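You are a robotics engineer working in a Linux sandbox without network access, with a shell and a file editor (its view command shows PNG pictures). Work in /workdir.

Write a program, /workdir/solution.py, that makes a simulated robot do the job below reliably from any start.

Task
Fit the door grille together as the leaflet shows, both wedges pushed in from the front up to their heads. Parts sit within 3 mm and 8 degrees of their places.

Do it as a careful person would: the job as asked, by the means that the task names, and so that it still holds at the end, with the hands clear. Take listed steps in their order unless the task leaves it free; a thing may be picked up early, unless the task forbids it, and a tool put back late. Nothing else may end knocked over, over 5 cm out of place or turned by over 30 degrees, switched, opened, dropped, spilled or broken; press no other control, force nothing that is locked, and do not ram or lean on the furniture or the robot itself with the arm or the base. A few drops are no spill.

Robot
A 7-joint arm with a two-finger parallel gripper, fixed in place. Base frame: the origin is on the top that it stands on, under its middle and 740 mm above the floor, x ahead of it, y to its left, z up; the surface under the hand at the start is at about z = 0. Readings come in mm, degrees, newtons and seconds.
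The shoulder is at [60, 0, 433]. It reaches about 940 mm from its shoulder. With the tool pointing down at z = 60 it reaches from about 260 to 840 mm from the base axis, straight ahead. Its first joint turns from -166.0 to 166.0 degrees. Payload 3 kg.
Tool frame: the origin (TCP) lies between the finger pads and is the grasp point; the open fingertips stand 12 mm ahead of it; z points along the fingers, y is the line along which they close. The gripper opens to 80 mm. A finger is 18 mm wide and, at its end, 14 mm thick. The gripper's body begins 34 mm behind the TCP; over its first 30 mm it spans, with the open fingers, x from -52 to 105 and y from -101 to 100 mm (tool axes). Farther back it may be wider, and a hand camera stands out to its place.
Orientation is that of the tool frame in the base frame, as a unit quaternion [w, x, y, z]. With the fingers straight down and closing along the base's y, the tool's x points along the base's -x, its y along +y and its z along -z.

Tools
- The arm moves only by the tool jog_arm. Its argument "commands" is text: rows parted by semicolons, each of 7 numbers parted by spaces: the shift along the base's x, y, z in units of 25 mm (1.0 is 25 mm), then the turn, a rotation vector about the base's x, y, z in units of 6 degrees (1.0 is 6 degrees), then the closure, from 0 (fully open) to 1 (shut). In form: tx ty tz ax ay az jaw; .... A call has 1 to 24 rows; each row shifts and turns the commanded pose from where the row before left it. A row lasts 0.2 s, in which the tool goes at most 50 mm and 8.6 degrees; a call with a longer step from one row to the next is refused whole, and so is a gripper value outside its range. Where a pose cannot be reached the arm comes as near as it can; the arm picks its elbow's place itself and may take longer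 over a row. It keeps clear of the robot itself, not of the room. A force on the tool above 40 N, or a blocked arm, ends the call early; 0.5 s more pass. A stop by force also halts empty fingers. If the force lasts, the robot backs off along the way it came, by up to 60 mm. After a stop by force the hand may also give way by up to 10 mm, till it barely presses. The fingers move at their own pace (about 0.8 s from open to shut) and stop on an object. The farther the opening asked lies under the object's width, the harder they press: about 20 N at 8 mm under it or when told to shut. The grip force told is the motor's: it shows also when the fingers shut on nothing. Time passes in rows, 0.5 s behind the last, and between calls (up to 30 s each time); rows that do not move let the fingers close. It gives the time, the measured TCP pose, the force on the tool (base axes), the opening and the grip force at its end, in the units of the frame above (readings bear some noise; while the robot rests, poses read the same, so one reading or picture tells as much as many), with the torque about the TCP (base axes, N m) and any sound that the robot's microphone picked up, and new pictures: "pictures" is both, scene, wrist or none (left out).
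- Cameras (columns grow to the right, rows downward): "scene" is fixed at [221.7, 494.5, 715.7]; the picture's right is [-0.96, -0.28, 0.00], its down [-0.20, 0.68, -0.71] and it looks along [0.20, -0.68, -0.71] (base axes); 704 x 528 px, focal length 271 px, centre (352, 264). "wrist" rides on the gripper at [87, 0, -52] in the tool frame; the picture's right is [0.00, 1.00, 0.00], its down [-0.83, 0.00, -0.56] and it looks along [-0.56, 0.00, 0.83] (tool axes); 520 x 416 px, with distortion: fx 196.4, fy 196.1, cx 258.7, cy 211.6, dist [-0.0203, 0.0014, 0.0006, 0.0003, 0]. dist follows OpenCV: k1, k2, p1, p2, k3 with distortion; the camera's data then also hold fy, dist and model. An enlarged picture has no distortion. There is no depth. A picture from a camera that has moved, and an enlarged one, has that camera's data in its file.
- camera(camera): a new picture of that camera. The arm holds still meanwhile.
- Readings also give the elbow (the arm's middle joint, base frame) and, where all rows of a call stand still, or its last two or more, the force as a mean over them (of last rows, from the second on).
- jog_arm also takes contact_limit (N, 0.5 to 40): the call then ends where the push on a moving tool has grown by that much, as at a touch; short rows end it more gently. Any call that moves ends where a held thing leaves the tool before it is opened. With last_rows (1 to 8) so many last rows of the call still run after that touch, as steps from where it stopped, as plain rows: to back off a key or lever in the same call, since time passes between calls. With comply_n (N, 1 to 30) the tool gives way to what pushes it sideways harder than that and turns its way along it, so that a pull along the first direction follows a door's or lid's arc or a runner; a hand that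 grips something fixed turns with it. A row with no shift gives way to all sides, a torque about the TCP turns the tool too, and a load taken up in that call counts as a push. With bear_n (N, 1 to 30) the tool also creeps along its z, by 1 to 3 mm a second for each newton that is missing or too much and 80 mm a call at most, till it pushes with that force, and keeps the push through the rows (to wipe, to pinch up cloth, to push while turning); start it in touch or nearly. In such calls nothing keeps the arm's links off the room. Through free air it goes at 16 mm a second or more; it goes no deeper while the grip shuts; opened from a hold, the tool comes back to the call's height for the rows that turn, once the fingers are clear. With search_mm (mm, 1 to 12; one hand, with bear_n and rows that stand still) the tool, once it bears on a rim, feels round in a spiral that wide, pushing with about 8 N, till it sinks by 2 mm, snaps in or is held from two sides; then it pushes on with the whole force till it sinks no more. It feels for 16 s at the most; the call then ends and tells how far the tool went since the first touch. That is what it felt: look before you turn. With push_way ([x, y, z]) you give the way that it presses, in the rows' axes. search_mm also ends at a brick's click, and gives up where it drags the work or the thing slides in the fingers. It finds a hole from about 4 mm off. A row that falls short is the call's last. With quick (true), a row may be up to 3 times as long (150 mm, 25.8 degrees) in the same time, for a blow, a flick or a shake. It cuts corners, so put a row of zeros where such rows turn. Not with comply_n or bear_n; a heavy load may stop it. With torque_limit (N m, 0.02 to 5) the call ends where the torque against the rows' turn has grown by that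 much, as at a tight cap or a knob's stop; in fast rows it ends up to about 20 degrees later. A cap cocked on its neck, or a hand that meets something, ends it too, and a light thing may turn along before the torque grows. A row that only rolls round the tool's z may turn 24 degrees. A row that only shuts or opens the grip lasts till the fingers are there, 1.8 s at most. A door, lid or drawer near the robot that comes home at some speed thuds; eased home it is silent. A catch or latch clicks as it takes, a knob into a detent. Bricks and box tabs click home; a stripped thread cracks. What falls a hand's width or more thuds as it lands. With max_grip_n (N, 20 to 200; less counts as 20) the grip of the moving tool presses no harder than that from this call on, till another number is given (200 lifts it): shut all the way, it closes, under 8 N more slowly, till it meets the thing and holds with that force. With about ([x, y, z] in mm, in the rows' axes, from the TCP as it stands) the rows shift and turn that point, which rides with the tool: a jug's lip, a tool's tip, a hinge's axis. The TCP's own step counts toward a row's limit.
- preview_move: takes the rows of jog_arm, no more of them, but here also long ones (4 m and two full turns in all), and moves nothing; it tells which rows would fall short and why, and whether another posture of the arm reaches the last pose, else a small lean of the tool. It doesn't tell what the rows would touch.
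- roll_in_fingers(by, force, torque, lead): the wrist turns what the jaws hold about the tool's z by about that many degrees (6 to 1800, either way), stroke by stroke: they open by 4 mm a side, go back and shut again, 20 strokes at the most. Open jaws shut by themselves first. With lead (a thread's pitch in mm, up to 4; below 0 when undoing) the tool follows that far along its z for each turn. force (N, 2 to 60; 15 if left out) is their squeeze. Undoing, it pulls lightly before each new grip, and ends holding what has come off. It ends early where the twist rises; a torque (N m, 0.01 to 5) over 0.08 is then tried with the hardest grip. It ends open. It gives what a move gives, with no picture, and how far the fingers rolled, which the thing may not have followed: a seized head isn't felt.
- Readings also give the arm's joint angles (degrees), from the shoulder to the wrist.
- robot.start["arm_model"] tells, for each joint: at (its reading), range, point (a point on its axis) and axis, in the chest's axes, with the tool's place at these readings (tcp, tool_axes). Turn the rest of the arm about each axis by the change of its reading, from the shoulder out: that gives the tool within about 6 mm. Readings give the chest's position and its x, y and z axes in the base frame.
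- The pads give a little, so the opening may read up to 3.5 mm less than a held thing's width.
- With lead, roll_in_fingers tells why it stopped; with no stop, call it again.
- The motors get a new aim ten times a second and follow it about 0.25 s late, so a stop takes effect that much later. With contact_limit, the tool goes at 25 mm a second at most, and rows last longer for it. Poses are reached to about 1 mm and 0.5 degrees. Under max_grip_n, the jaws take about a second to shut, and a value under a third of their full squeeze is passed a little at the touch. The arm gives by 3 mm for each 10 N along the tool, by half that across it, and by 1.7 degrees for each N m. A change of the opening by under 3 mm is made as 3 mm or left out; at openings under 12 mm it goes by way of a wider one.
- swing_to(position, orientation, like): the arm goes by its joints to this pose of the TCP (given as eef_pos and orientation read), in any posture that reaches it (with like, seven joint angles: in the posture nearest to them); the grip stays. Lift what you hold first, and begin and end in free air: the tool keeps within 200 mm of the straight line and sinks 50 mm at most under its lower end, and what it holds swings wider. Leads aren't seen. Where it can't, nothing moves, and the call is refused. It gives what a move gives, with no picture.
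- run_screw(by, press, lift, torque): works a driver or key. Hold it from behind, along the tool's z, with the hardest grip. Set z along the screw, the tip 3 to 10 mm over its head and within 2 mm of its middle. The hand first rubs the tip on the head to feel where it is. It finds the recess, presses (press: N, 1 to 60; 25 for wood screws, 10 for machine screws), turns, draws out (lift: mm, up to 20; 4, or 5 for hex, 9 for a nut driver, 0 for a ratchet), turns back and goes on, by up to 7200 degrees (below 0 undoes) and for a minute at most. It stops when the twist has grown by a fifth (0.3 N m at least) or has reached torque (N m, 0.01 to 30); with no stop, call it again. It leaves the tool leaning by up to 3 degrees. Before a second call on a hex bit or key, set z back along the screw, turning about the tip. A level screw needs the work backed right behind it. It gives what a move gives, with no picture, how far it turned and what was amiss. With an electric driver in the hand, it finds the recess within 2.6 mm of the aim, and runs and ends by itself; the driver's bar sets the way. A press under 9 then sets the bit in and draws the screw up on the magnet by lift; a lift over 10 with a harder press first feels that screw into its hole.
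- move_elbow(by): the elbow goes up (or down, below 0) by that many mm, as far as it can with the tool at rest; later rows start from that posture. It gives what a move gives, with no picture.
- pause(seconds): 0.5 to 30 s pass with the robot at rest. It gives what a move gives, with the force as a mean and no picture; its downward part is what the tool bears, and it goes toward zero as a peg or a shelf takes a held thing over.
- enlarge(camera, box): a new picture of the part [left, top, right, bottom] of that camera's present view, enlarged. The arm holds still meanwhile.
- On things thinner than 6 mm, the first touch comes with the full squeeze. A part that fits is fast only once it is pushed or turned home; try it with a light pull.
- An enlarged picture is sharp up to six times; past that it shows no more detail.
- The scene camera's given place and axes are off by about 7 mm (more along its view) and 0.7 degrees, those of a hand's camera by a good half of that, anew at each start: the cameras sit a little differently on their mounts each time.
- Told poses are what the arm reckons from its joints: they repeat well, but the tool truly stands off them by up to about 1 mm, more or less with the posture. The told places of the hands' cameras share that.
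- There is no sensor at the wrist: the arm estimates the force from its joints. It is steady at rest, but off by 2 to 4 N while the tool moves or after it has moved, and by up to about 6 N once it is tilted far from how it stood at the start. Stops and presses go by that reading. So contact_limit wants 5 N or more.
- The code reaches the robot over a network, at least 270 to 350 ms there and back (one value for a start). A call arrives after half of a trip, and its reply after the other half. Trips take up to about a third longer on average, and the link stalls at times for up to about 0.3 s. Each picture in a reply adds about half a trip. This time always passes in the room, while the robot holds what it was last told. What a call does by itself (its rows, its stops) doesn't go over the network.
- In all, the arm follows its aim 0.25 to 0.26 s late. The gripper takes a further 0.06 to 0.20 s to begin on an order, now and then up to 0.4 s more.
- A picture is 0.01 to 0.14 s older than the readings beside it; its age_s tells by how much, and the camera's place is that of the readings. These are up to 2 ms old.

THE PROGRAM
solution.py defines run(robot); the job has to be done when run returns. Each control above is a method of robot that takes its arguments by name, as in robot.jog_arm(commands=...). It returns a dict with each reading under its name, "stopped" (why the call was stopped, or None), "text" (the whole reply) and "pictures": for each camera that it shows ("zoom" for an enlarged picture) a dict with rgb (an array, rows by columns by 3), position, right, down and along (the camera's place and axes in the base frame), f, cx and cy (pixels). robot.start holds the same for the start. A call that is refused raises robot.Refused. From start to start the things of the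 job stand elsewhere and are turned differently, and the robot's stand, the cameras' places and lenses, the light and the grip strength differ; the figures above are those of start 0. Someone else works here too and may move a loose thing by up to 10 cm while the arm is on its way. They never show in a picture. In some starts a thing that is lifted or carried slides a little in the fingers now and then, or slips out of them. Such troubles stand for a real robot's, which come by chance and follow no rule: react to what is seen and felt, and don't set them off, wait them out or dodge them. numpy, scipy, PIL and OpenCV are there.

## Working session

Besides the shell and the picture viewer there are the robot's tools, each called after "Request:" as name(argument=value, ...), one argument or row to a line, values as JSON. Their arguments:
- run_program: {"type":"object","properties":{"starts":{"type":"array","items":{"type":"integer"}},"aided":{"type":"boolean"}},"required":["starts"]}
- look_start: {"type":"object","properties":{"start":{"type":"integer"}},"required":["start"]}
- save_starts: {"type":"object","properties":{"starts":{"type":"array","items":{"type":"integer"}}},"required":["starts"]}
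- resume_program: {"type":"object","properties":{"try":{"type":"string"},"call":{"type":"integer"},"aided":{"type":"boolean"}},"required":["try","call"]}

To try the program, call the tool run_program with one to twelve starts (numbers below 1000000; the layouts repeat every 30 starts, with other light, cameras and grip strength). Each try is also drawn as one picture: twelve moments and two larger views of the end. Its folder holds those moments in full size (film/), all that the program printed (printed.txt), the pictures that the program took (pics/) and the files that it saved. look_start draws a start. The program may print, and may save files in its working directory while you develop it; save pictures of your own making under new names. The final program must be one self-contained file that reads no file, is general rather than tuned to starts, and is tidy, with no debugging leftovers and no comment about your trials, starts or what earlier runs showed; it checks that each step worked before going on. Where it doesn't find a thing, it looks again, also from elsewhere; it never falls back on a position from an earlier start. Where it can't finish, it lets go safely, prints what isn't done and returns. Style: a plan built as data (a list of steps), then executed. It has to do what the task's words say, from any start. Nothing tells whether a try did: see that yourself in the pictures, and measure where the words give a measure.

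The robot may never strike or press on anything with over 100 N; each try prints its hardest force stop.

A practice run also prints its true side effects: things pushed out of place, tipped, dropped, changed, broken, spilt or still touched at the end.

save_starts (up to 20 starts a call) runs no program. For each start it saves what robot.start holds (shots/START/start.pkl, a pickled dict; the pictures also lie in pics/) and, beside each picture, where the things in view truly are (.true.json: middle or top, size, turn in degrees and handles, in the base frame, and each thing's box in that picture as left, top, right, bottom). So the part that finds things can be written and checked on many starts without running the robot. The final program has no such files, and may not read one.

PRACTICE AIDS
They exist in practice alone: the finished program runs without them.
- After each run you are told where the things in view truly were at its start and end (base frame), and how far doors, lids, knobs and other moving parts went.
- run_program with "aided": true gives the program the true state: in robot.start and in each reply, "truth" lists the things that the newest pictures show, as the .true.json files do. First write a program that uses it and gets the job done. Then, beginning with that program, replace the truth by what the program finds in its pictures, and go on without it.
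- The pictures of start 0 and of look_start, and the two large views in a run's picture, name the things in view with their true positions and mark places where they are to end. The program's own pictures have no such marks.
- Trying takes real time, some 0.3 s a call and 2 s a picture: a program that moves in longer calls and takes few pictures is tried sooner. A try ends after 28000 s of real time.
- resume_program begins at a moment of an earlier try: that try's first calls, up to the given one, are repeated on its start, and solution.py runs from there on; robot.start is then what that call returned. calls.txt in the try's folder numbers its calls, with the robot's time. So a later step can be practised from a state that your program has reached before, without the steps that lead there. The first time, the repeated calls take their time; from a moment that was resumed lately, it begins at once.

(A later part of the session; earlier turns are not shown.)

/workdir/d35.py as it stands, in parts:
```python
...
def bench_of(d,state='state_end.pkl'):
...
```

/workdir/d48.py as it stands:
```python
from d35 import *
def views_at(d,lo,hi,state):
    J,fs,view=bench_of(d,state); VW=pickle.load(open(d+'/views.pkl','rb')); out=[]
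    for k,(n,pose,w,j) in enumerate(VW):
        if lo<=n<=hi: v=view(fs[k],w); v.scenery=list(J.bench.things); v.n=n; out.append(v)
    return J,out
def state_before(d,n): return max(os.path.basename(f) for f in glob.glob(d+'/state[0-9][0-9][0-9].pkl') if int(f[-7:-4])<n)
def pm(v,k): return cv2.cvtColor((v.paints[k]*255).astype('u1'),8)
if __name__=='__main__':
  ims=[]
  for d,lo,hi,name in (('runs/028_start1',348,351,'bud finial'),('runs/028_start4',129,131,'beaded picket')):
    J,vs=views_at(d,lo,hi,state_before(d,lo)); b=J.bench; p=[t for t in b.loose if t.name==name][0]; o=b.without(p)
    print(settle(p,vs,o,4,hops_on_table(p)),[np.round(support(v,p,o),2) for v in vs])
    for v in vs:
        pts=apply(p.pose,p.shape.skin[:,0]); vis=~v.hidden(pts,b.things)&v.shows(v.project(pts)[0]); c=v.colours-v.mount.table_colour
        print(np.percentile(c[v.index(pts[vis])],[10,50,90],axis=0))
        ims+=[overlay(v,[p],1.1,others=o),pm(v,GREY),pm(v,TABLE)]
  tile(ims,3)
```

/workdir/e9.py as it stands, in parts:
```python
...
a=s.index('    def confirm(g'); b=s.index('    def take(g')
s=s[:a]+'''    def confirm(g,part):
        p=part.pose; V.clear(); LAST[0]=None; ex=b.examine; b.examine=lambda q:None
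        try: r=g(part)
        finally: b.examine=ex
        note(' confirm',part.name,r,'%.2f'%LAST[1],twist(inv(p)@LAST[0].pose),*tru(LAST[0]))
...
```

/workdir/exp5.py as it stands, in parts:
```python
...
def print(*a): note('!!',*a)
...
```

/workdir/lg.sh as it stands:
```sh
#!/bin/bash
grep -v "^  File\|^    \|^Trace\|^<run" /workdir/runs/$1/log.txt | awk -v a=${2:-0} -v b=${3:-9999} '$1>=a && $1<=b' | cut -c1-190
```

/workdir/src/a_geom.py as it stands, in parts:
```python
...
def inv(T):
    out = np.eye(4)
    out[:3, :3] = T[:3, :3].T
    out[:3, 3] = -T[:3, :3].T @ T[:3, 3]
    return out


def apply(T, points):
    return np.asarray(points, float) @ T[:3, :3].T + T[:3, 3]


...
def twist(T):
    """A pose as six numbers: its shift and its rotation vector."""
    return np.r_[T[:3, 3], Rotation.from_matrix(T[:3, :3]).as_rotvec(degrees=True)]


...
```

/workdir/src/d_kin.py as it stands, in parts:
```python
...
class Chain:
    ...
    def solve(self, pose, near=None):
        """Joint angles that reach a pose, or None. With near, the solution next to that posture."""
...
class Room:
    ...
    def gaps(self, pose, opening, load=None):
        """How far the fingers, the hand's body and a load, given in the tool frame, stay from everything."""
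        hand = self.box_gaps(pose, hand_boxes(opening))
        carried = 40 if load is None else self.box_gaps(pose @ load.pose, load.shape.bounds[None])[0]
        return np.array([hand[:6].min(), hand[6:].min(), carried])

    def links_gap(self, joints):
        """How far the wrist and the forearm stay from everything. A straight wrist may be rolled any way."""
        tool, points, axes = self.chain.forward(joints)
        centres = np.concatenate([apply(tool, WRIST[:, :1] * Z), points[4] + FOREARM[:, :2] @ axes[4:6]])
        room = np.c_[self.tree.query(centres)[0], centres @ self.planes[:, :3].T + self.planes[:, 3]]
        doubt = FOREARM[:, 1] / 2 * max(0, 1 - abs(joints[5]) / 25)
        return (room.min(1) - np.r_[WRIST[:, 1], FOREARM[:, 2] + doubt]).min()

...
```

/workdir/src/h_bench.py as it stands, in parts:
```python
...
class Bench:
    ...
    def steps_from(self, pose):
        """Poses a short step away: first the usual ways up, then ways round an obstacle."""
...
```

```bash
cd /workdir; cat src/j_job.py; cat exp5.py mk.sh build.sh
```

```text
# ---------------------------------------------------------------------------
# The job
# ---------------------------------------------------------------------------

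TRIES = 8                                   # setbacks that a step may have
MOVES = 20                                  # moves that a step may take
NUDGES = ((0, 0), (0, 0), *both_ways(*np.array([(1.5, 0), (0, 1.5), (3, 0), (4.5, 0)])))   # along and across the view
BEARING = 12                                # newtons with which a part is dragged
ARRIVED, SEATED = 5.0, 2.5                  # millimetres from its seat at which a part is let go, and is passed
AS_TAKEN = (0.2, 0.1, 0.02, 0.1, 0.15, 0.1)     # slack of a part in the fingers: along the pads, across them and up
SLIDING, SWINGING = (0.4, 0.1, 1, 0.1, 0.2, 0.1), (0.7, 0.1, 1, 0.1, 1, 0.1)    # of a short part and of a long one
SLIDES = [shift(*way) for way in (*both_ways(3 * X, 3 * Z, 8 * Z), -15 * Z)]
SWINGS = [*SLIDES, turn(Y, 8), turn(Y, -8)]
SIDES = ((90, 55), (60, 45), (120, 45), (270, 35))  # bearings and slants from which the grille is looked over


class Job:
    def __init__(self, robot):
        self.arm = Arm(robot)
        self.bench = Bench(self.arm)
        self.fitted = {}                    # the part that each step has put in its seat
        self.barred = []                    # tool poses that have turned out to be of no use
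        self.move = None                    # the move under way
        self.setbacks = Counter()           # how often each step has gone wrong

    def to_do(self):
        return [step for step in PLAN if step not in self.fitted]

    def choose(self):
        """The next move. If there is none, the parts in question are measured anew."""
        steps = self.to_do()
        for odd in (False, True):
            if move := Planner(self.bench, steps, self.barred, odd).next_move():
                return move
        self.barred.clear()
        for part in [part for part in self.bench.loose if part.name == steps[0].kind.name]:
            self.bench.examine(part)
        raise Setback("there is no way to take it")

    # -- taking and leaving --

    @property
    def kind(self):
        return KINDS[self.move.part.name]

    @property
    def carried(self):
        """The part in the fingers, in the base frame."""
        return replace(self.bench.held, pose=self.arm.pose @ self.bench.held.pose)

    def approach(self, tool, start):
        """Goes to where the way to a tool pose starts; that pose is barred if the arm doesn't get there."""
        with suppress(Blocked):
            if self.bench.travel(start):
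                return
        self.barred.append(tool)
        raise Setback("there is no free way")

    def grasp(self, part):
        """Comes in along the fingers and closes them on a part. They may touch down a little early."""
        arm, grip, short = self.arm, self.move.grip, 0.0
        tool = part.pose @ grip.pose
        aim = tool @ arm.lag
        if not (arm.line(self.kind.backed(aim), aim @ shift(z=-18), pace=5, contact_limit=10)
                and arm.line(aim, pace=2, contact_limit=10)):
            short = max(1 - (inv(tool) @ arm.pose)[2, 3], 1)
            if short > 3.5:
                self.barred.append(tool)
                self.bench.examined.clear()
                arm.line(self.kind.backed(tool), pace=10)
                raise Setback("the fingers met something")
            arm.line(tool @ shift(z=-short))
        arm.jaws(0)
        if not (EMPTY if grip.landing else grip.width - 4) < arm.width < grip.width + grip.gape + 2.5:
            self.barred.append(tool)
            self.bench.examined.clear()
            self.let_go(grip.opening)
            raise Setback("the fingers did not close on it")
        self.bench.forget(part)
        self.bench.held = Thing(part.name, part.shape, shift(z=short) @ inv(grip.settled), AS_TAKEN,
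                                grip.settled @ inv(tool) @ shift(*tool[:3, 3]) @ turn(Z, yaw_of(tool @ turn(Z, 90)) - 90))

    def reach_for(self, move):
        """Brings the fingers before a part and makes sure of its place; returns the tool pose to go on to."""
        arm, part, self.move = self.arm, move.part, move
        arm.jaws(min(arm.opening, move.grip.opening))
        tool = part.pose @ move.grip.pose
        self.approach(tool, self.kind.backed(tool))
        arm.jaws(move.grip.opening)
        expected = part.pose
        if not self.bench.confirm(part) or (apart(part.pose, expected) > (5, 10)).any():
            raise Setback("it is no longer where it was")
        return part.pose @ move.grip.pose

    def drag(self, move):
        """Bears on a part with the shut finger tips and draws it along, then looks where it has got to."""
        arm, bench = self.arm, self.bench
        way = (move.goal - move.part.pose)[:3, 3]
        tool = self.reach_for(move)
        self.barred.append(tool)
        arm.line(tool @ shift(z=-12), pace=5, contact_limit=10)
        arm.line(shift(z=-6) @ tool, pace=1.5, contact_limit=6)
        arm.wipe(way, BEARING)
        arm.line(shift(z=15) @ arm.aim, pace=5)
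        bench.forget(move.part)
        bench.add_loose(move.laid)
        bench.examine(move.laid)

    def take(self, move):
        arm, part, tool = self.arm, move.part, self.reach_for(move)
        way_out = [shift(z=self.kind.rise) @ tool]
        if move.laid is None and half_in(part, move.goal):
            way_out = [move.goal @ shift(*self.kind.entries[-1]) @ move.grip.pose]
        if not arm.reaches(self.kind.backed(tool), tool, *way_out):
            self.barred.append(tool)
            raise Setback("the arm does not reach it that way")
        self.bench.hunches += [part, *(Thing(part.name, part.shape, move.goal @ shift(*share * self.kind.entries[-1]),
                                             (2, 2, 4, 1, 1, 3)) for share in (0, 0.4, 0.8) if not move.laid)]
        self.grasp(part)
        if not arm.line(*way_out, pace=5, contact_limit=20):
            self.barred.append(tool)
            arm.line(tool, pace=2, contact_limit=10)
            self.let_go(move.grip.opening)
            raise Setback("it did not come up")

    def let_go(self, opening, sweep=None):
        """Opens the fingers and draws them back. With a sweep, their tips first push the part over."""
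        arm, self.bench.held = self.arm, None
        arm.jaws(opening)
        if sweep is not None:
            arm.line(shift(z=12) @ arm.aim, shift(*sweep + 12 * Z) @ arm.aim, pace=4, contact_limit=10)
        arm.line(self.kind.backed(arm.aim), pace=10)

    def sight(self, base=None):
        """Measures how the part sits in the fingers and, in the same pictures, the thing that takes it."""
        if self.arm.width < EMPTY:
            raise Slip()
        views, bases = self.bench.pictures(self.carried), [base] if base else []
        slack, hops = (SWINGING, SWINGS) if self.kind.long else (SLIDING, SLIDES)
        part, slid = self.carried, replace(self.carried, slack=slack)
        others = [thing for thing in self.bench.things if base is None or thing.name != base.name]
        if verdict(part, views, [*others, *bases]) is None:
            fit(bases, views, [*others, part], reaches=(2, 1.5, 1, 0.7, 0.5, 0.5))
            return
        fit([part, *bases], views, others)
        score = verdict(part, views, [*others, *bases]) or 0.0
        slid_score = settle(slid, views, [*others, *bases], 3, hops)
        if max(score, slid_score) < LIKELY:
            raise Setback("it does not sit in the fingers as it should")
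        if slid_score > 1.15 * score + 0.03:
            part = slid
        self.bench.held.pose = inv(self.arm.pose) @ part.pose

    def set_down(self, goal, part, blind):
        """Brings the part in the fingers to a pose on the bench, from which it settles as the part given."""
        arm, bench, above = self.arm, self.bench, shift(z=self.kind.rise)
        self.approach(goal @ self.move.grip.settled, above @ goal @ inv(bench.held.pose))
        if not blind:
            self.sight()
        tool = goal @ inv(bench.held.pose) @ arm.lag
        arm.line(above @ tool, shift(z=-2) @ tool, pace=2, contact_limit=8)
        fall = (part.middle - apply(goal, part.shape.middle)) * (1, 1, 0)
        self.let_go(self.move.grip.parting, 20 * unit(fall) if np.linalg.norm(fall) > 12 else None)
        bench.add_loose(part)
        if not bench.confirm(part):
            raise Setback("it did not stay where it was set down")

    def lay_down(self):
        """Lowers whatever is in the fingers onto free table, or else where it is, and lets go."""
        arm, bench = self.arm, self.bench
        hang = np.linalg.norm(bench.held.corners, axis=1).max()
        spots = bench.spots(self.carried, self.kind.fallen[0])
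        with suppress(Setback):
            any(bench.travel(place @ shift(z=hang + 20) @ DOWN) for _, place in spots[:24:3])
        arm.line(shift(z=15 - arm.aim[2, 3]) @ arm.aim, pace=3, contact_limit=8)
        self.let_go(arm.width + 14)

    def unload(self):
        """Frees the hand: puts the part back where it was taken, or else down on the table."""
        self.arm.wait()
        if self.arm.width < EMPTY:
            self.bench.held = None
        if self.bench.held and not self.move.grip.landing and not half_in(self.move.part, self.move.goal):
            with suppress(Setback):
                self.set_down(self.move.part.pose, self.move.part, False)
            self.arm.wait()
        if self.bench.held and self.arm.width >= EMPTY:
            self.lay_down()
        self.bench.held = None

    # -- fitting --

    def feel_for_middle(self, base, in_base):
        """Touches the posts with a rail from the front and from behind, and corrects the frame's place by that."""
        arm, aim, seat, touches = self.arm, self.arm.aim, base.pose @ in_base, []
        for way in both_ways(6 * seat[:3, 1]):
            arm.line(shift(*way) @ aim, pace=1.5, contact_limit=10)
            touches.append(twist(inv(seat) @ self.carried.pose))
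        base.pose = seat @ untwist(np.mean(touches, 0) * (0, 1, 0, 0, 0, 1)) @ inv(in_base)

    def press_home(self, kind, base, in_base):
        """Takes the part in the fingers down its way in, with new aims until it has reached its seat."""
        arm, lag, out = self.arm, np.eye(4), unit(kind.entries[-1])

        def go(*offsets, pace=2.0, force=kind.push):
            tools = [base.pose @ in_base @ shift(*offset) @ inv(self.bench.held.pose) @ lag for offset in offsets]
            return arm.line(*tools, pace=pace, contact_limit=force)

        def clears_shoulders():
            self.feel_for_middle(base, in_base)
            go(Z * (kind.shoulders + 4), Z * (kind.shoulders - 5), pace=1.5)
            self.sight()
            return angle(self.carried.pose[:3, 2], Z) < 1.5

        for offset in kind.entries:
            if not go(offset, pace=5):
                raise Setback("it met something on its way in")
            self.sight(base)
            lag = arm.lag
            go(offset)
        for along, across in NUDGES:
            sideways = unit(np.cross(out, self.bench.held.pose[:3, :3].T @ arm.camera[:3, 2]))
            aside = along * np.cross(sideways, out) + across * sideways
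            if not kind.shoulders:
                go(kind.entries[-1] + aside, aside - 4 * out)
            elif go(kind.entries[-1] + aside, Z * (kind.shoulders + 4) + aside) and clears_shoulders():
                go(Z * kind.drop)
            if arm.width < EMPTY:
                raise Slip()
            if abs(twist(inv(base.pose @ in_base @ shift(z=kind.drop)) @ self.carried.pose)[:3] @ out) < ARRIVED:
                return
            if not go(kind.entries[-1], pace=5, force=20):
                return
            self.sight(base)
        raise Setback("it did not go into its seat")

    def insert(self, step):
        """Brings the part in the fingers to its seat. One that slips out on its way in may still have got there."""
        bench, goal = self.bench, self.move.goal
        base = replace(bench.named(step.onto.name)[0], slack=(1.5, 1.5, 0.03, 0.02, 0.02, 0.3), pivot=np.eye(4))
        in_base = inv(base.pose) @ goal
        self.approach(goal @ shift(z=step.kind.drop) @ self.move.grip.pose,
                      goal @ shift(*step.kind.entries[0]) @ inv(bench.held.pose))
        with suppress(Slip):
            self.press_home(step.kind, base, in_base)
        self.let_go(self.move.grip.parting)
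        self.fitted[step] = Thing(step.kind.name, step.kind.shape, goal)
        bench.things.append(self.fitted[step])
        correction = base.pose @ in_base @ inv(goal)
        borne = [part for other, part in self.fitted.items() if step.onto in (GRILLE_FRAME, other.onto)]
        for thing in (*bench.named(step.onto.name), *borne):
            thing.pose = correction @ thing.pose

    # -- checking --

    def look_over(self, step, views):
        """A fitted part as these pictures show it, in its seat or part way out; None if they don't show it."""
        part, out = self.fitted[step], unit(step.kind.entries[-1])
        slack = (*(0.2 + 2 * np.abs(out)), 0.05, 0.05, 0.05)
        trials = [replace(part, pose=part.pose @ shift(*k * out), slack=slack) for k in (0, 5, 10, 16, 24)]
        trials += [replace(part, pose=part.pose @ alike, slack=slack, pivot=inv(alike)) for alike in step.kind.lookalikes]
        scores = [settle(trial, views, self.bench.without(part), 2) for trial in trials]
        best = np.argmax(np.multiply(scores, [1.3, 1, 1, 1, 1, *[1.15] * len(step.kind.lookalikes)]))
        return trials[best] if scores[best] > SURE else None

    def inspect(self, step, views):
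        """Makes sure that a part is in its seat, looking from other sides where there is doubt.

        One that is not counts as loose again."""
        part, sightings = self.fitted[step], []
        for side in (None, *SIDES):
            seen = self.look_over(step, [self.bench.close_up(part, *side)] if side else views)
            if seen and apart(part.pose, seen.pose)[1] < 8 and (
                    twist(inv(part.pose) @ seen.pose)[:3] @ unit(step.kind.entries[-1]) < SEATED):
                return
            sightings += [seen] if seen and side else []
            if len(sightings) > 1:
                break
        self.bench.forget(self.fitted.pop(step))
        if sightings:
            self.bench.add_loose(sightings[-1])
        raise Setback(f"the {step.what} is not in its seat")

    def review(self, kinds):
        """Looks over all fitted parts of some kinds."""
        steps = [step for step in self.fitted if step.kind in kinds]
        corners = np.concatenate([self.fitted[step].corners for step in steps])
        views = [self.bench.look_at(corners, *side, 260) for side in SIDES[1:3]]
        for step in steps:
            self.inspect(step, views)

    # -- the steps --

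    def explore(self):
        """Gets to know the bench, from other sides if it fails."""
        for aside in (0, 35, -35):
            self.bench = Bench(self.arm)
            try:
                self.bench.explore([step.kind for step in PLAN], aside)
                return
            except Setback as setback:
                print(f"looking round: {setback}")
        raise Setback("the bench could not be made out")

    def advance(self, step):
        """Makes one move towards a step's end, and checks it."""
        near, wanted = self.arm.pose[:3, 3] if self.move else self.bench.base[:3, 3], self.to_do()
        if self.bench.held:
            self.unload()
        self.bench.restock([later.kind for later in wanted], near)
        if self.bench.missing([step.kind]):
            self.setbacks[step] += TRIES // 2
            raise Setback("it is not to be found")
        move = self.choose()
        if not move.grip.width:
            self.drag(move)
        elif move.laid:
            self.take(move)
            self.set_down(move.goal, move.laid, bool(move.grip.landing))
        else:
            self.take(move)
            self.insert(step)
            self.inspect(step, self.bench.pictures(self.fitted[step]))
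            if step.review:
                self.review(step.review)

    def carry_out(self):
        """Works through the plan in its order; a part found out of its seat comes up again."""
        moves, setbacks = Counter(), self.setbacks
        while steps := self.to_do():
            step = steps[0]
            if moves[step] >= MOVES or setbacks[step] >= TRIES:
                raise Setback(f"the {step.what} could not be fitted")
            moves[step] += 1
            try:
                self.advance(step)
            except (Setback, self.arm.robot.Refused) as setback:
                print(f"{step.what}: {setback}")
                setbacks[step] += 1

    def withdraw(self):
        """Leaves the hand empty and in free air."""
        with suppress(Setback):
            if self.bench.held:
                self.unload()
        with suppress(Setback):
            self.bench.get_clear()

    def run(self):
        try:
            self.explore()
            self.carry_out()
        except (Setback, self.arm.robot.Refused) as reason:
            print(f"Stopped: {reason}")
        self.withdraw()
        left = [step.what for step in self.to_do()]
        print(f"Not fitted: {', '.join(left)}." if left else "The grille is together.")


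def run(robot):
    Job(robot).run()


# ---- dev wrapper ----
import pickle,time,os,traceback,resource
np.set_printoptions(precision=1,suppress=True,linewidth=200)
LOG=[]; SHOTS=[]; TRUTH=[]; print0=print
def print(*a): note('!!',*a)
def flat(t):
    if isinstance(t,dict): return [t] if 'name' in t else [x for v in t.values() for x in flat(v)]
    return [x for v in t for x in flat(v)] if isinstance(t,(list,tuple)) else []
class Counting:
    def __init__(s,r,n=0): s.r=r; s.start=r.start; s.Refused=r.Refused; s.n=n; s.t=0; s.last=None
    def __getattr__(s,k):
        def call(**kw):
            s.n+=1
            try: rep=getattr(s.r,k)(**kw)
            except s.Refused as e: note('REFUSED',k,str(e)[:150]); raise
            s.t=rep.get('time_s',s.t); s.last=rep
            if rep.get('truth'): TRUTH[:]=flat(rep['truth'])
            if rep.get('stopped'): note('  stop:',str(rep['stopped'])[11:60],np.array(rep['ft_force']))
            if k=='preview_move' and 'fall short' in rep['text']: note('  preview:',rep['text'][:160])
            return rep
        return call
def note(*a): LOG.append(f'{R.n} {R.t:.0f}s '+' '.join('['+' '.join(('%.1f'%v).replace('-0.0','0').replace('0.0','0') if abs(v)<10 else '%.0f'%v for v in x)+']' if isinstance(x,np.ndarray) else str(x) for x in a)); open('log.txt','a').write(LOG[-1]+'\n')
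def draw(view,things,tag):
    im=np.clip(255*(view.rgb[:,:,::-1]/255.*1.2)**0.8,0,255).astype('u1').copy()
    for t,col in zip(things,((0,255,0),(255,0,255),(0,255,255))):
        P,D,r=view.contour(t,[o for o in things if o is not t],4)
        for p in view.project(apply(t.pose,P))[0]: im[int(round(p[1])),int(round(p[0]))]=col
    cv2.putText(im,tag,(5,18),0,0.55,(0,255,255),1); cv2.imwrite(f'o{R.n:03d}_{len(SHOTS):03d}.jpg',im); SHOTS.append(1)
SHAPES={k.name:k.shape for k in (*KINDS.values(),GRILLE_FRAME,LEAFLET_STAND,*HOLDERS)}; SHAPES['stand']=STAND
def save(J,name):
    b,a=J.bench,J.arm
    pickle.dump(dict(start=J.start0,n=R.n,things=[(t.name,t.pose,t.slack,t.pivot) for t in b.things],loose=[b.things.index(t) for t in b.loose],
        fitted={PLAN.index(s):b.things.index(t) for s,t in J.fitted.items()},base=b.base,planes=b.planes,bare=b.bare,votes=b.votes,mount=a.mount.pose,colour=a.mount.table_colour,
        cam=a.camera_readings,aim=a.aim,pose=a.pose,joints=a.joints,opening=a.opening,width=a.width,barred=J.barred,hunches=[(t.name,t.pose,t.slack,t.pivot) for t in b.hunches],truth=list(TRUTH)),open(name,'wb'))
def restore(J,W):
    b,a=J.bench,J.arm; b.things=[Thing(n,SHAPES[n],p,s,v) for n,p,s,v in W['things']]; b.loose=[b.things[i] for i in W['loose']]
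    J.fitted={PLAN[k]:b.things[i] for k,i in W['fitted'].items()}; b.base,b.planes,b.bare=W['base'],W['planes'],W['bare']; b.votes=W['votes']; b.hunches=[Thing(n,SHAPES[n],p,s,v) for n,p,s,v in W.get('hunches',())]
    a.mount.pose,a.mount.table_colour,a.camera_readings,a.aim,a.pose,a.joints,a.opening,a.width,J.barred=(W[k] for k in 'mount colour cam aim pose joints opening width barred'.split())
def instrument(J):
    b,a=J.bench,J.arm; V=[]; globals()['Bench']=lambda arm:(b.__init__(arm),b)[1]
    def wrap(o,name,f):
        g=getattr(o,name); setattr(o,name,lambda *x,**k:f(g,*x,**k))
    def view(g,*x):
        v=g(*x); V.append(v); del V[:-2]; VIEWS.append((R.n,a.pose,a.width,a.joints)); return v
    def confirm(g,part):
        p=part.pose; V.clear(); LAST[0]=None; ex=b.examine; b.examine=lambda q:None
        try: r=g(part)
        finally: b.examine=ex
        note(' confirm',part.name,r,'%.2f'%LAST[1],twist(inv(p)@LAST[0].pose),*tru(LAST[0]))
        for v in V: draw(v,[LAST[0]],'confirm')
        if not r: b.examine(part)
        return r
    def feel(g,base,in_base):
        p=base.pose; ln=a.line
        def line(*x,**k):
            r=ln(*x,**k); note('  touch',twist(inv(p@in_base)@J.carried.pose),'F',a.force); return r
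        a.line=line
        try: g(base,in_base)
        finally: a.line=ln
        note(' feel',twist(inv(p)@base.pose))
    wrap(J,'feel_for_middle',feel)
    def take(g,m):
        note('TAKE',m.part.name,m.part.middle.round(),'cost %.1f tilt %.0f'%(m.cost,angle((m.part.pose@m.grip.pose)[:3,2],-Z)),'makeshift'*bool(m.grip.landing),*(('to',m.goal[:2,3]) if m.laid else ())); g(m); note(' width',a.width)
    def drag(g,m):
        L=inv(b.base); tool=L@m.part.pose@m.grip.pose
        note('DRAG',m.part.name,apply(L,m.part.middle),'to',apply(L,m.laid.middle),'tool',tool[:3,3],tool[:3,2],'cost %.0f'%m.cost); g(m)
    def wipe(g,way,f):
        p=a.pose; g(way,f); note(' wiped',(inv(b.base)@p)[:3,3],(inv(b.base)@a.pose)[:3,3],'F',a.force)
    wrap(J,'drag',drag); wrap(a,'wipe',wipe)
    def tru(p):
        c=[t for t in TRUTH if t['name']==p.name]
        if not c: return ()
        t=min(c,key=lambda t:np.linalg.norm(t['centre']-p.middle)); return ('TRUE',t['centre']-p.middle,'tilt %d/%d'%(t['tilt'],angle(p.pose[:3,2],Z)))
    def settle_(t,*x,**k):
        r=settle0(t,*x,**k); LAST[:]=[t,r]; return r
    settle0=settle; LAST=[None,0]; globals()['settle']=settle_
    def sight(g,base=None):
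        V.clear(); n=0; h=b.held; before=h.pose; LAST[0]=None
        try: return g(base)
        finally:
            part=replace(h,pose=a.pose@h.pose); G=b.named(base.name)[0].pose if base else None
            free=twist(inv(a.pose@before@h.pivot)@LAST[0].pose@h.pivot)[[0,2,4]] if LAST[0] else '-'
            note(' sight %.2f'%(verdict(part,V[n:],b.things) or 0),'free %.2f'%LAST[1],free,'hand',twist(inv(h.pivot)@J.move.grip.settled@h.pose@h.pivot)[[0,1,2,4]],*(('base',twist(inv(G)@base.pose)[[0,1,5]]) if base else ()),*tru(part))
            for v in V[n:]: draw(v,[part]+([base] if base else []),'sight')
    def press(g,step,base,in_base):
        try: g(step,base,in_base)
        finally:
            if b.held: note(' pressed',twist(inv(base.pose@in_base)@J.carried.pose),'F',a.force)
    def look_over(g,step,views):
        r=g(step,views); p=J.fitted[step]; note(' look_over',step.what[:14],r and twist(inv(p.pose)@r.pose)[:3],'%.2f'%(verdict(p,views,b.without(p)) or 0),*tru(p))
        for v in views: draw(v,[p],'over')
        return r
    wrap(J,'press_home',press); wrap(J,'look_over',look_over)
    def complete(g,step):
        if not b.held or a.width<6: save(J,f'state{R.n:03d}.pkl')
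        if time.process_time()>1100: raise SystemError('cpu')
        if len(J.fitted)>=UPTO: raise SystemError('enough')
        note('STEP',step.what,'cpu',round(time.process_time())); return g(step)
    def find(g,wanted,*x,**k):
        if time.process_time()>1100: raise SystemError('cpu')
        r=g(wanted,*x,**k)
        if wanted and J.move: note(' find',[w.name[:6] for w in wanted],*[x for t in r for x in (t.name[:6],apply(inv(b.base),t.middle),*tru(t))])
        return r
    def examine(g,part):
        n=len(b.phantoms); g(part); p=part if len(b.phantoms)>n else b.things[-1]
        note(' examine',part.name,'PHANTOM' if p is part else '%.2f'%(verdict(p,V,b.without(p)) or 0),apply(inv(b.base),p.middle),*tru(p))
        for v in V: draw(v,[p],'examine')
    rng=np.random.default_rng(int(abs(a.pose[:3,3].sum())*10)+R.n+SEED); dropped=Counter()
    FUSE=[None]
    def grasp(g,part):
        g(part); FUSE[0]=None
        if rng.random()<DROP.get(part.name,DROP.get('all',0))*0.3**dropped[len(J.fitted)]: FUSE[0]=int(rng.integers(4,34))+4*('picket' in part.name)
    def lose(go_on):
        FUSE[0]=None; dropped[len(J.fitted)]+=1; note('INJECT',b.held.name,apply(inv(b.base),a.pose[:3,3])); a.opening=a.width+14
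        with suppress(Slip): go_on()
        a.aim=a.pose; a.jaws(0); raise Slip()
    def jog(g,steps,**o):
        if FUSE[0] is None or not b.held or a.opening>0: return g(steps,**o)
        k=FUSE[0]; FUSE[0]-=len(steps)
        if k>=len(steps): return g(steps,**o)
        FUSE[0]=None
        if k and not g(steps[:k],**o): return False
        lose(lambda:g((list(steps[k:k+2])+[np.zeros(6)]*2)[:3]))
    def swing(g,last):
        if FUSE[0] is None or not b.held or a.opening>0: return g(last)
        k=FUSE[0]/14; FUSE[0]-=14
        if k>=1: return g(last)
        FUSE[0]=None; first=a.joints; k=min(max(k,0.03),0.95); g(first+k*(last-first))
        nxt=a.chain.forward(first+min(1,k+20/np.abs(last-first).max())*(last-first))[0]
        lose(lambda:a.line(nxt,pace=30))
    def disarm(g,*x): FUSE[0]=None; return g(*x)
    wrap(J,'grasp',grasp); wrap(a,'jog',jog); wrap(J,'let_go',disarm); wrap(J,'feel_for_middle',disarm)
    wrap(b,'examine',examine); wrap(a,'swing',swing)
    wrap(a,'view',view); wrap(b,'confirm',confirm); wrap(J,'take',take); wrap(J,'sight',sight); wrap(J,'advance',complete); wrap(b,'find',find)
def run(robot):
    global R,VIEWS; VIEWS=[]
    W=pickle.loads(RESUME) if RESUME else None
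    R=Counting(robot,W['n'] if W else 0)
    if W: R.start=W['start']
    J=Job(R); J.start0={k:v for k,v in R.start.items() if k!='truth'}
    if W: restore(J,W); J.explore=lambda *a:None
    instrument(J)
    try: J.run()
    except Exception as e: note('EXC',repr(e)); print0(LOG[-1]); open('log.txt','a').write(traceback.format_exc())
    save(J,'state_end.pkl'); pickle.dump(VIEWS,open('views.pkl','wb'))
    print0(sum('!!' in l for l in LOG),'setbacks',len(J.fitted),'fitted; t',R.t,'cpu',round(time.process_time()),'MB',resource.getrusage(0).ru_maxrss//1024)
#!/bin/bash
# mk.sh [state.pkl] : dev build, optionally resuming from a saved state
cd /workdir
python - "$@" <<'PY'
import sys,pickle
if len(sys.argv)>1:
    d=open(sys.argv[1],'rb').read(); W=pickle.loads(d); print('resume at call',W['n'])
    import zlib,base64; s=f"import zlib,base64\nRESUME=zlib.decompress(base64.b64decode({base64.b64encode(zlib.compress(d))!r}))\n"
else: s='RESUME=None\n'
import os; open('resume_.py','w').write(s+'DROP='+os.environ.get('DROP','{}')+'\nUPTO='+os.environ.get('UPTO','99')+'\nSEED='+os.environ.get('SEED','0')+'\n')
PY
./build.sh exp5.py resume_.py
#!/bin/bash
cd /workdir; cat src/*.py "$@" > solution.py; python -m py_compile solution.py && wc -l solution.py
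```

```bash
cd /workdir; cp -r src src_bak10; cat d64.py; cat d35.py; cat ed.py; ls runs | tail -20; ./lg.sh 034_start14 130 175
```

```text
from d48 import *
d='runs/034_start14'; J,fs,view=bench_of(d,'state153.pkl'); b=J.bench; L=inv(b.base); a=b.arm
print(a.joints,(L@a.pose)[:3,3],(L@a.pose)[:3,2],a.span)
room=b.room(); wary=b.room([*b.things,b.body])
t0=time.time(); print('ups',[len(w) for w,j in b.climbs(room,wary,a.aim,a.joints)],time.time()-t0)
for tool in J.barred[-7:]:
    g=TWISTED_PICKET.backed(tool); a.opening=a.width=0
    print((L@g)[:3,3],(L@g)[:3,2],room.toll([g],0),room.gaps(g,0),'downs',[len(w) for w,j in b.climbs(room,wary,g)], b.route(g) is not None)
from dev import *
from types import SimpleNamespace as NS
def bench_of(d,state='state_end.pkl'):
    W=pickle.load(open(f'{d}/{state}','rb')); m=Mount((1,)*6,W['mount'],W['colour']); cam=untwist(np.median(W['cam'],0))
    vs=[]
    for f in sorted(glob.glob(d+'/pics/*.png'),key=lambda f:int(os.path.basename(f).split('_')[0])):
        if '/000_' in f: continue
        vs.append(f)
    def view(f,w=80):
        v=View(load(f),m); v.name=os.path.basename(f); v.hand=[Thing('h',hand_shape(w),v.told@inv(cam))]; return v
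    J=Job(NS(start=W['start'])); b,a=J.bench,J.arm
    SHAPES={k.name:k.shape for k in (*KINDS.values(),GRILLE_FRAME,LEAFLET_STAND,*HOLDERS)}; SHAPES['stand']=STAND
    b.things=[Thing(n,SHAPES[n],p,s,v) for n,p,s,v in W['things']]; b.loose=[b.things[i] for i in W['loose']]
    J.fitted={PLAN[k]:b.things[i] for k,i in W['fitted'].items()}; b.base,b.planes,b.bare,b.votes=W['base'],W['planes'],W['bare'],W.get('votes'); J.truth=W.get('truth')
    b.hunches=[Thing(n,SHAPES[n],p,s,v) for n,p,s,v in W.get('hunches',())]
    a.mount=m; a.lens.mount=m; a.camera_readings,a.aim,a.pose,a.joints,a.opening,a.width,J.barred=(W[k] for k in 'cam aim pose joints opening width barred'.split())
    return J,vs,view
if __name__=='__main__':
  ims=[]
  for s in (5,8):
    J,fs,view=bench_of(f'runs/025_start{s}'); b=J.bench; vs=[view(f) for f in fs[-4:]]
    T={5:(21,-646,133),8:(506,-7,-125)}[s]; rest=LEAFLET_STAND.rests[0]; t=rest.thing('l',shift(*T[:2])@turn(Z,T[2]))
    print(s,'true',settle(t,vs,b.things,10),[np.round(support(v,t,b.things),2) for v in vs],t.middle,yaw_of(t.pose))
    for k in (1,4):
        print([(round(float(p),2),pl[:2,3].round()) for p,pl in proposals(vs[:k],b.things,rest,b.places(b.base[:3,3],450,8),yaw_of(b.base),5)])
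        print([(round(float(sc),2),th.middle.round(),round(yaw_of(th.pose))) for sc,th in b.sightings(LEAFLET_STAND,[rest],vs[:k],b.base[:3,3],450,1)])
    v=vs[1]; ims+=[overlay(v,[t],gain=1),cv2.cvtColor((v.paints[PAPER]*255).astype('u1'),8)]
    pts=apply(t.pose,LEAFLET.skin[::20,0]); print(np.percentile((v.colours-v.mount.table_colour)[v.index(pts)],[25,50,75],axis=0))
  tile(ims,2)
def sub(p,a,b,new):
    p='/workdir/src/'+p; s=open(p).read(); assert s.count(a)>=1,a; i=s.index(a); j=s.index(b,i) if b else len(s); open(p,'w').write(s[:i]+new+s[j:])
def rep(p,a,new):
    p='/workdir/src/'+p; s=open(p).read(); assert s.count(a)==1,(s.count(a),a); open(p,'w').write(s.replace(a,new))
030_start16
030_start2
030_start4
030_start5
030_start6
031_start5
032_start5
033_start13
033_start14
033_start15
033_start17
033_start18
033_start19
034_start0
034_start1
034_start10
034_start14
034_start15
034_start3
034_start9
131 365s  sight 0.51 free 0.56 [0 0.5 -2.7] hand [-1.2 -0.1 0 0] base [0.6 -0.2 -0.1] TRUE [-1.8 1.0 0.3] tilt 0/0
133 373s   stop: row 17: the force on the tool changed by as much  [-0.3 0.8 2.1]
133 373s  pressed [-0.2 0.4 -1.0 0 -0.3 0.1] F [-0.3 0.8 2.1]
137 376s  look_over left twisted p [0.3 0 -0.3] 0.69 TRUE [-0.9 1.4 0] tilt 0/0
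137 376s STEP right twisted picket cpu 160
137 376s DRAG twisted picket [-217 0.9 13] to [-204 8.4 7.0] tool [-144 36 40] [-0.1 -0.8 -0.6] cost 75
144 395s  confirm twisted picket True 0.40 [-0.9 2.0 1.1 -0.8 1.9 -15] TRUE [-2.7 2.5 -0.9] tilt 87/85
144 395s !! right twisted picket: it is no longer where it was
144 395s STEP right twisted picket cpu 168
144 395s DRAG twisted picket [-217 4.4 12] to [-204 12 7.0] tool [-145 39 37] [-0.1 -0.7 -0.7] cost 75
147 404s  confirm twisted picket True 0.55 [1.0 -2.3 -1.3 -0.8 0.9 8.6] TRUE [-2.1 1.0 1.4] tilt 87/86
149 412s   stop: row 9: the force on the tool changed by as much a [2.6 -1.0 1.3]
150 413s  wiped [-144 39 34] [-131 46 27] F [3.4 -0.8 2.2]
153 415s  find ['twiste'] twiste [-220 3.0 6.9] TRUE [-3.0 -1.7 4.1] tilt 87/87
153 415s  examine twisted picket 0.59 [-220 3.0 6.9] TRUE [-3.0 -1.7 4.1] tilt 87/87
153 415s STEP right twisted picket cpu 321
153 415s DRAG twisted picket [-220 3.0 6.9] to [-233 -4.5 7.0] tool [-252 -13 27] [0.4 0.1 -0.9] cost 78
153 415s !! right twisted picket: there is no free way
153 415s STEP right twisted picket cpu 329
153 415s DRAG twisted picket [-220 3.0 6.9] to [-235 3.0 7.0] tool [-252 -13 27] [0.4 0.1 -0.9] cost 78
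153 415s !! right twisted picket: there is no free way
153 415s STEP right twisted picket cpu 337
153 415s DRAG twisted picket [-220 3.0 6.9] to [-235 3.0 7.0] tool [-257 -7.5 26] [0 0.2 -1.0] cost 81
153 415s !! right twisted picket: there is no free way
153 415s STEP right twisted picket cpu 345
153 415s DRAG twisted picket [-220 3.0 6.9] to [-235 3.0 7.0] tool [-250 -11 26] [0.2 0.1 -1.0] cost 81
153 415s !! right twisted picket: there is no free way
153 415s STEP right twisted picket cpu 354
153 415s DRAG twisted picket [-220 3.0 6.9] to [-234 -3.3 7.0] tool [-292 -31 21] [0 0 -1.0] cost 81
153 415s !! right twisted picket: there is no free way
153 415s STEP right twisted picket cpu 362
153 415s DRAG twisted picket [-220 3.0 6.9] to [-234 -3.3 7.0] tool [-292 -31 21] [0 0 -1.0] cost 84
153 415s !! right twisted picket: there is no free way
153 415s STEP right twisted picket cpu 372
153 415s DRAG twisted picket [-220 3.0 6.9] to [-234 -3.3 7.0] tool [-292 -31 21] [0 0 -1.0] cost 85
153 415s !! right twisted picket: there is no free way
153 415s !! Stopped: the right twisted picket could not be fitted
153 415s !! Not fitted: right twisted picket, beaded picket, slotted rail, first ring, second ring, third ring, fourth ring, cap rail, left wedge, right wedge, left ball finial, right ball f
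```

```bash
cd /workdir; export OMP_NUM_THREADS=1 OPENBLAS_NUM_THREADS=1; cat > d65.py <<'E'
from d48 import *
d='runs/034_start14'; J,fs,view=bench_of(d,'state153.pkl'); b=J.bench; L=inv(b.base); a=b.arm
print(a.joints,a.chain.low,a.chain.high,(L@a.pose)[:3,3],(L@a.pose)[:3,2],a.span)
room=b.room(); wary=b.room([*b.things,b.body])
print('gaps',room.gaps(a.aim,a.span),'links',room.links_gap(a.joints), a.chain.solve(a.aim,a.joints))
for t in b.things: print(t.name,apply(L,t.middle).round(),b.room([t]).links_gap(a.joints).round(),b.room([t]).gaps(a.aim,a.span).round())
for s in b.steps_from(a.aim):
    j=a.chain.solve(s,a.joints); print(twist(inv(a.aim)@s).round(),room.gaps(s,a.span).round(),None if j is None else (j.round(),room.links_gap(j).round()))
E
python d65.py; cat dev.py | head -40; cat d48.py | head -30
```

```text
[ 23.6  50.    8.1 109.1  55.1  40.   27.3] [-156.  -94. -156.   40. -156.  -25. -199.] [156.  94. 156. 172. 156. 171. 109.] [-130.69   46.3    41.03] [-0.11 -0.61 -0.79] 0.0
gaps [16.35 -6.49 40.  ] links 54.31011507349689 [ 19.19  50.39  12.66 109.58  50.82  37.69  29.43]
stand [459. -98. 250.] 86.0 [25. 40. 40.]
frame [ 1. -0. 97.] 54.0 [17. -6. 40.]
leaflet [ 13. 288. 133.] 75.0 [25. 40. 40.]
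cap rail [   0. -162.   16.] 86.0 [25. 40. 40.]
beaded picket [-235.   35.   95.] 79.0 [25. 15. 40.]
copper ring [-320.  -65.   29.] 86.0 [25. 40. 40.]
brass wedge [ 190. -167.    9.] 86.0 [25. 40. 40.]
ball finial [52. 53. 21.] 86.0 [25. 40. 40.]
copper ring [-240.  -65.   29.] 86.0 [25. 40. 40.]
ball finial [250.  21.  21.] 86.0 [25. 40. 40.]
copper ring [-240. -124.   29.] 86.0 [25. 40. 40.]
bud finial [139.  86.  22.] 86.0 [25. 40. 40.]
brass wedge [249. -41.   9.] 86.0 [25. 40. 40.]
picket rack [-290.   35.   15.] 86.0 [25. 40. 40.]
ring tray [-280.  -95.    7.] 86.0 [25. 40. 40.]
rail rest [   0. -129.    6.] 86.0 [25. 40. 40.]
copper ring [-320. -125.   29.] 86.0 [25. 40. 40.]
slotted rail [ -29. -226.    4.] 86.0 [25. 40. 40.]
twisted picket [-49.  -0.  99.] 67.0 [25. 36. 40.]
twisted picket [-220.    3.    7.] 86.0 [16. 40. 40.]
[ 28.   4. -35.   0.   0.   0.] [24. -5. 40.] (array([ 21.,  43.,  11., 113.,  51.,  41.,  31.]), np.float64(67.0))
[  0.   0. -45.   0.   0.   0.] [40.  4. 40.] (array([ 18.,  45.,  11., 112.,  49.,  42.,  30.]), np.float64(72.0))
[ 17.  34. -24.   0.   0.   0.] [40. 17. 40.] (array([ 21.,  49.,  11., 106.,  48.,  42.,  35.]), np.float64(69.0))
[ 22. -29. -26.   0.   0.   0.] [ 20. -12.  40.] (array([ 20.,  43.,  11., 118.,  55.,  38.,  26.]), np.float64(61.0))
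[-3. 30.  1.  0.  0.  0.] [15. 16. 40.] (array([ 20.,  53.,  12., 103.,  48.,  40.,  34.]), np.float64(59.0))
[  3. -30.  -1.   0.   0.   0.] [ 16. -12.  40.] (array([ 19.,  48.,  13., 115.,  54.,  36.,  25.]), np.float64(55.0))
[24.  1. 19.  0.  0.  0.] [ 3. -4. 40.] (array([ 22.,  50.,  13., 110.,  54.,  36.,  30.]), np.float64(33.0))
[-24.  -1. -19.   0.   0.   0.] [25.  4. 40.] (array([ 16.,  51.,  12., 108.,  48.,  40.,  29.]), np.float64(52.0))
[ 15.   2. -20.  -1.  10.   0.] [24. -2. 40.] (array([ 17.,  49.,  11., 108.,  55.,  49.,  26.]), np.float64(54.0))
[ 15.   2. -20.   1. -10.  -0.] [26. -5. 40.] (array([ 23.,  45.,  12., 115.,  44.,  29.,  39.]), np.float64(48.0))
[ 15.   2. -20.   8.   0.   6.] [24. 12. 40.] (array([ 21.,  48.,  10., 107.,  42.,  47.,  45.]), np.float64(69.0))
[ 15.   2. -20.  -8.  -0.  -6.] [ 25. -12.  40.] (array([ 19.,  46.,  13., 115.,  65.,  34.,  13.]), np.float64(62.0))
[ 15.   2. -20.   6.   1.  -8.] [ 26. -12.  40.] (array([ 21.,  48.,  10., 108.,  43.,  45.,  29.]), np.float64(67.0))
[ 15.   2. -20.  -6.  -1.   8.] [24.  0. 40.] (array([ 20.,  45.,  13., 115.,  61.,  34.,  30.]), np.float64(61.0))
import json,glob,sys,pickle,time,os
for _f in sorted(glob.glob('/workdir/src/*.py')): exec(compile(open(_f).read(),_f,'exec'))
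from ortho import load,tile,ortho
np.set_printoptions(precision=2,suppress=True,linewidth=180)
def overlay(view,things,gain=1.5,sc=1,spacing=3,others=(),col=(0,255,0)):
    im=np.clip(255*(view.rgb[:,:,::-1]/255.*gain)**0.8,0,255).astype('u1')
    im=cv2.resize(im,None,fx=sc,fy=sc,interpolation=cv2.INTER_CUBIC)
    for t in things:
        P,D,r=view.contour(t,[o for o in (*things,*others) if o is not t],spacing/sc)
        px=(view.project(apply(t.pose,P))[0]+0.5)*sc-0.5
        for p in px: im[int(round(p[1])),int(round(p[0]))]=col
    return im
def label(im,s):
    cv2.putText(im,str(s),(5,18),0,0.55,(0,255,255),1); return im
SH={'twisted picket':TWISTED,'beaded picket':BEADED,'slotted rail':SLOTTED,'cap rail':CAP,'copper ring':RING,'brass wedge':WEDGE,'ball finial':BALL,'bud finial':BUD,'leaflet':LEAFLET}
def truth(s):
    T=json.load(open(f'/workdir/shots/{s%30}/pics/000_scene.true.json'))['things']
    out=[]
    for t in T:
        if t['name'] in SH:
            sh=SH[t['name']]; p=shift(*t['centre'][:2],t['centre'][2]-sh.bounds[1,2]/2)@turn(Z,t['yaw'])
            if t['name']=='slotted rail' and t['tilt']>20: p=shift(*t['centre'])@turn(Z,t['yaw'])@turn(X,-t['tilt'])@shift(z=-4)
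            out.append(Thing(t['name'],sh,p))
    b=[t for t in out if t.name=='beaded picket'][0]; F=shift(z=-8)@b.pose@shift(235,-35)
    if not any(t.name=='leaflet' for t in out): out.append(Thing('leaflet',LEAFLET,F@shift(-100,287)))
    return [Thing('frame',FRAME,F),Thing('rack',RACK,F@shift(-290,35)),Thing('tray',TRAY,F@shift(-280,-95)),Thing('rest',REST,F@shift(0,-131))]+out
DATA={int(d.split('start')[1]):d for d in glob.glob('/workdir/runs/01[12]_start*')}
def views_of(s,mount):
    d=DATA[s]; log,F=pickle.load(open(d+'/log.pkl','rb')); out=[]
    for f in sorted(glob.glob(d+'/pics/*.png')):
        if '000_' in f: continue
        v=View(load(f),mount); v.name=os.path.basename(f)[:-4]
        k=min(range(len(log)),key=lambda i:np.abs(log[i][1]-v.told).sum()+1e-6*i)
        v.tool=log[k][0]; v.width=log[k][3]; v.hand=[Thing('hand',hand_shape(v.width),v.tool)]; out.append(v)
    return out
from d35 import *
def views_at(d,lo,hi,state):
    J,fs,view=bench_of(d,state); VW=pickle.load(open(d+'/views.pkl','rb')); out=[]
    for k,(n,pose,w,j) in enumerate(VW):
        if lo<=n<=hi: v=view(fs[k],w); v.scenery=list(J.bench.things); v.n=n; out.append(v)
    return J,out
def state_before(d,n): return max(os.path.basename(f) for f in glob.glob(d+'/state[0-9][0-9][0-9].pkl') if int(f[-7:-4])<n)
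def pm(v,k): return cv2.cvtColor((v.paints[k]*255).astype('u1'),8)
if __name__=='__main__':
  ims=[]
  for d,lo,hi,name in (('runs/028_start1',348,351,'bud finial'),('runs/028_start4',129,131,'beaded picket')):
    J,vs=views_at(d,lo,hi,state_before(d,lo)); b=J.bench; p=[t for t in b.loose if t.name==name][0]; o=b.without(p)
    print(settle(p,vs,o,4,hops_on_table(p)),[np.round(support(v,p,o),2) for v in vs])
    for v in vs:
        pts=apply(p.pose,p.shape.skin[:,0]); vis=~v.hidden(pts,b.things)&v.shows(v.project(pts)[0]); c=v.colours-v.mount.table_colour
        print(np.percentile(c[v.index(pts[vis])],[10,50,90],axis=0))
        ims+=[overlay(v,[p],1.1,others=o),pm(v,GREY),pm(v,TABLE)]
  tile(ims,3)
```

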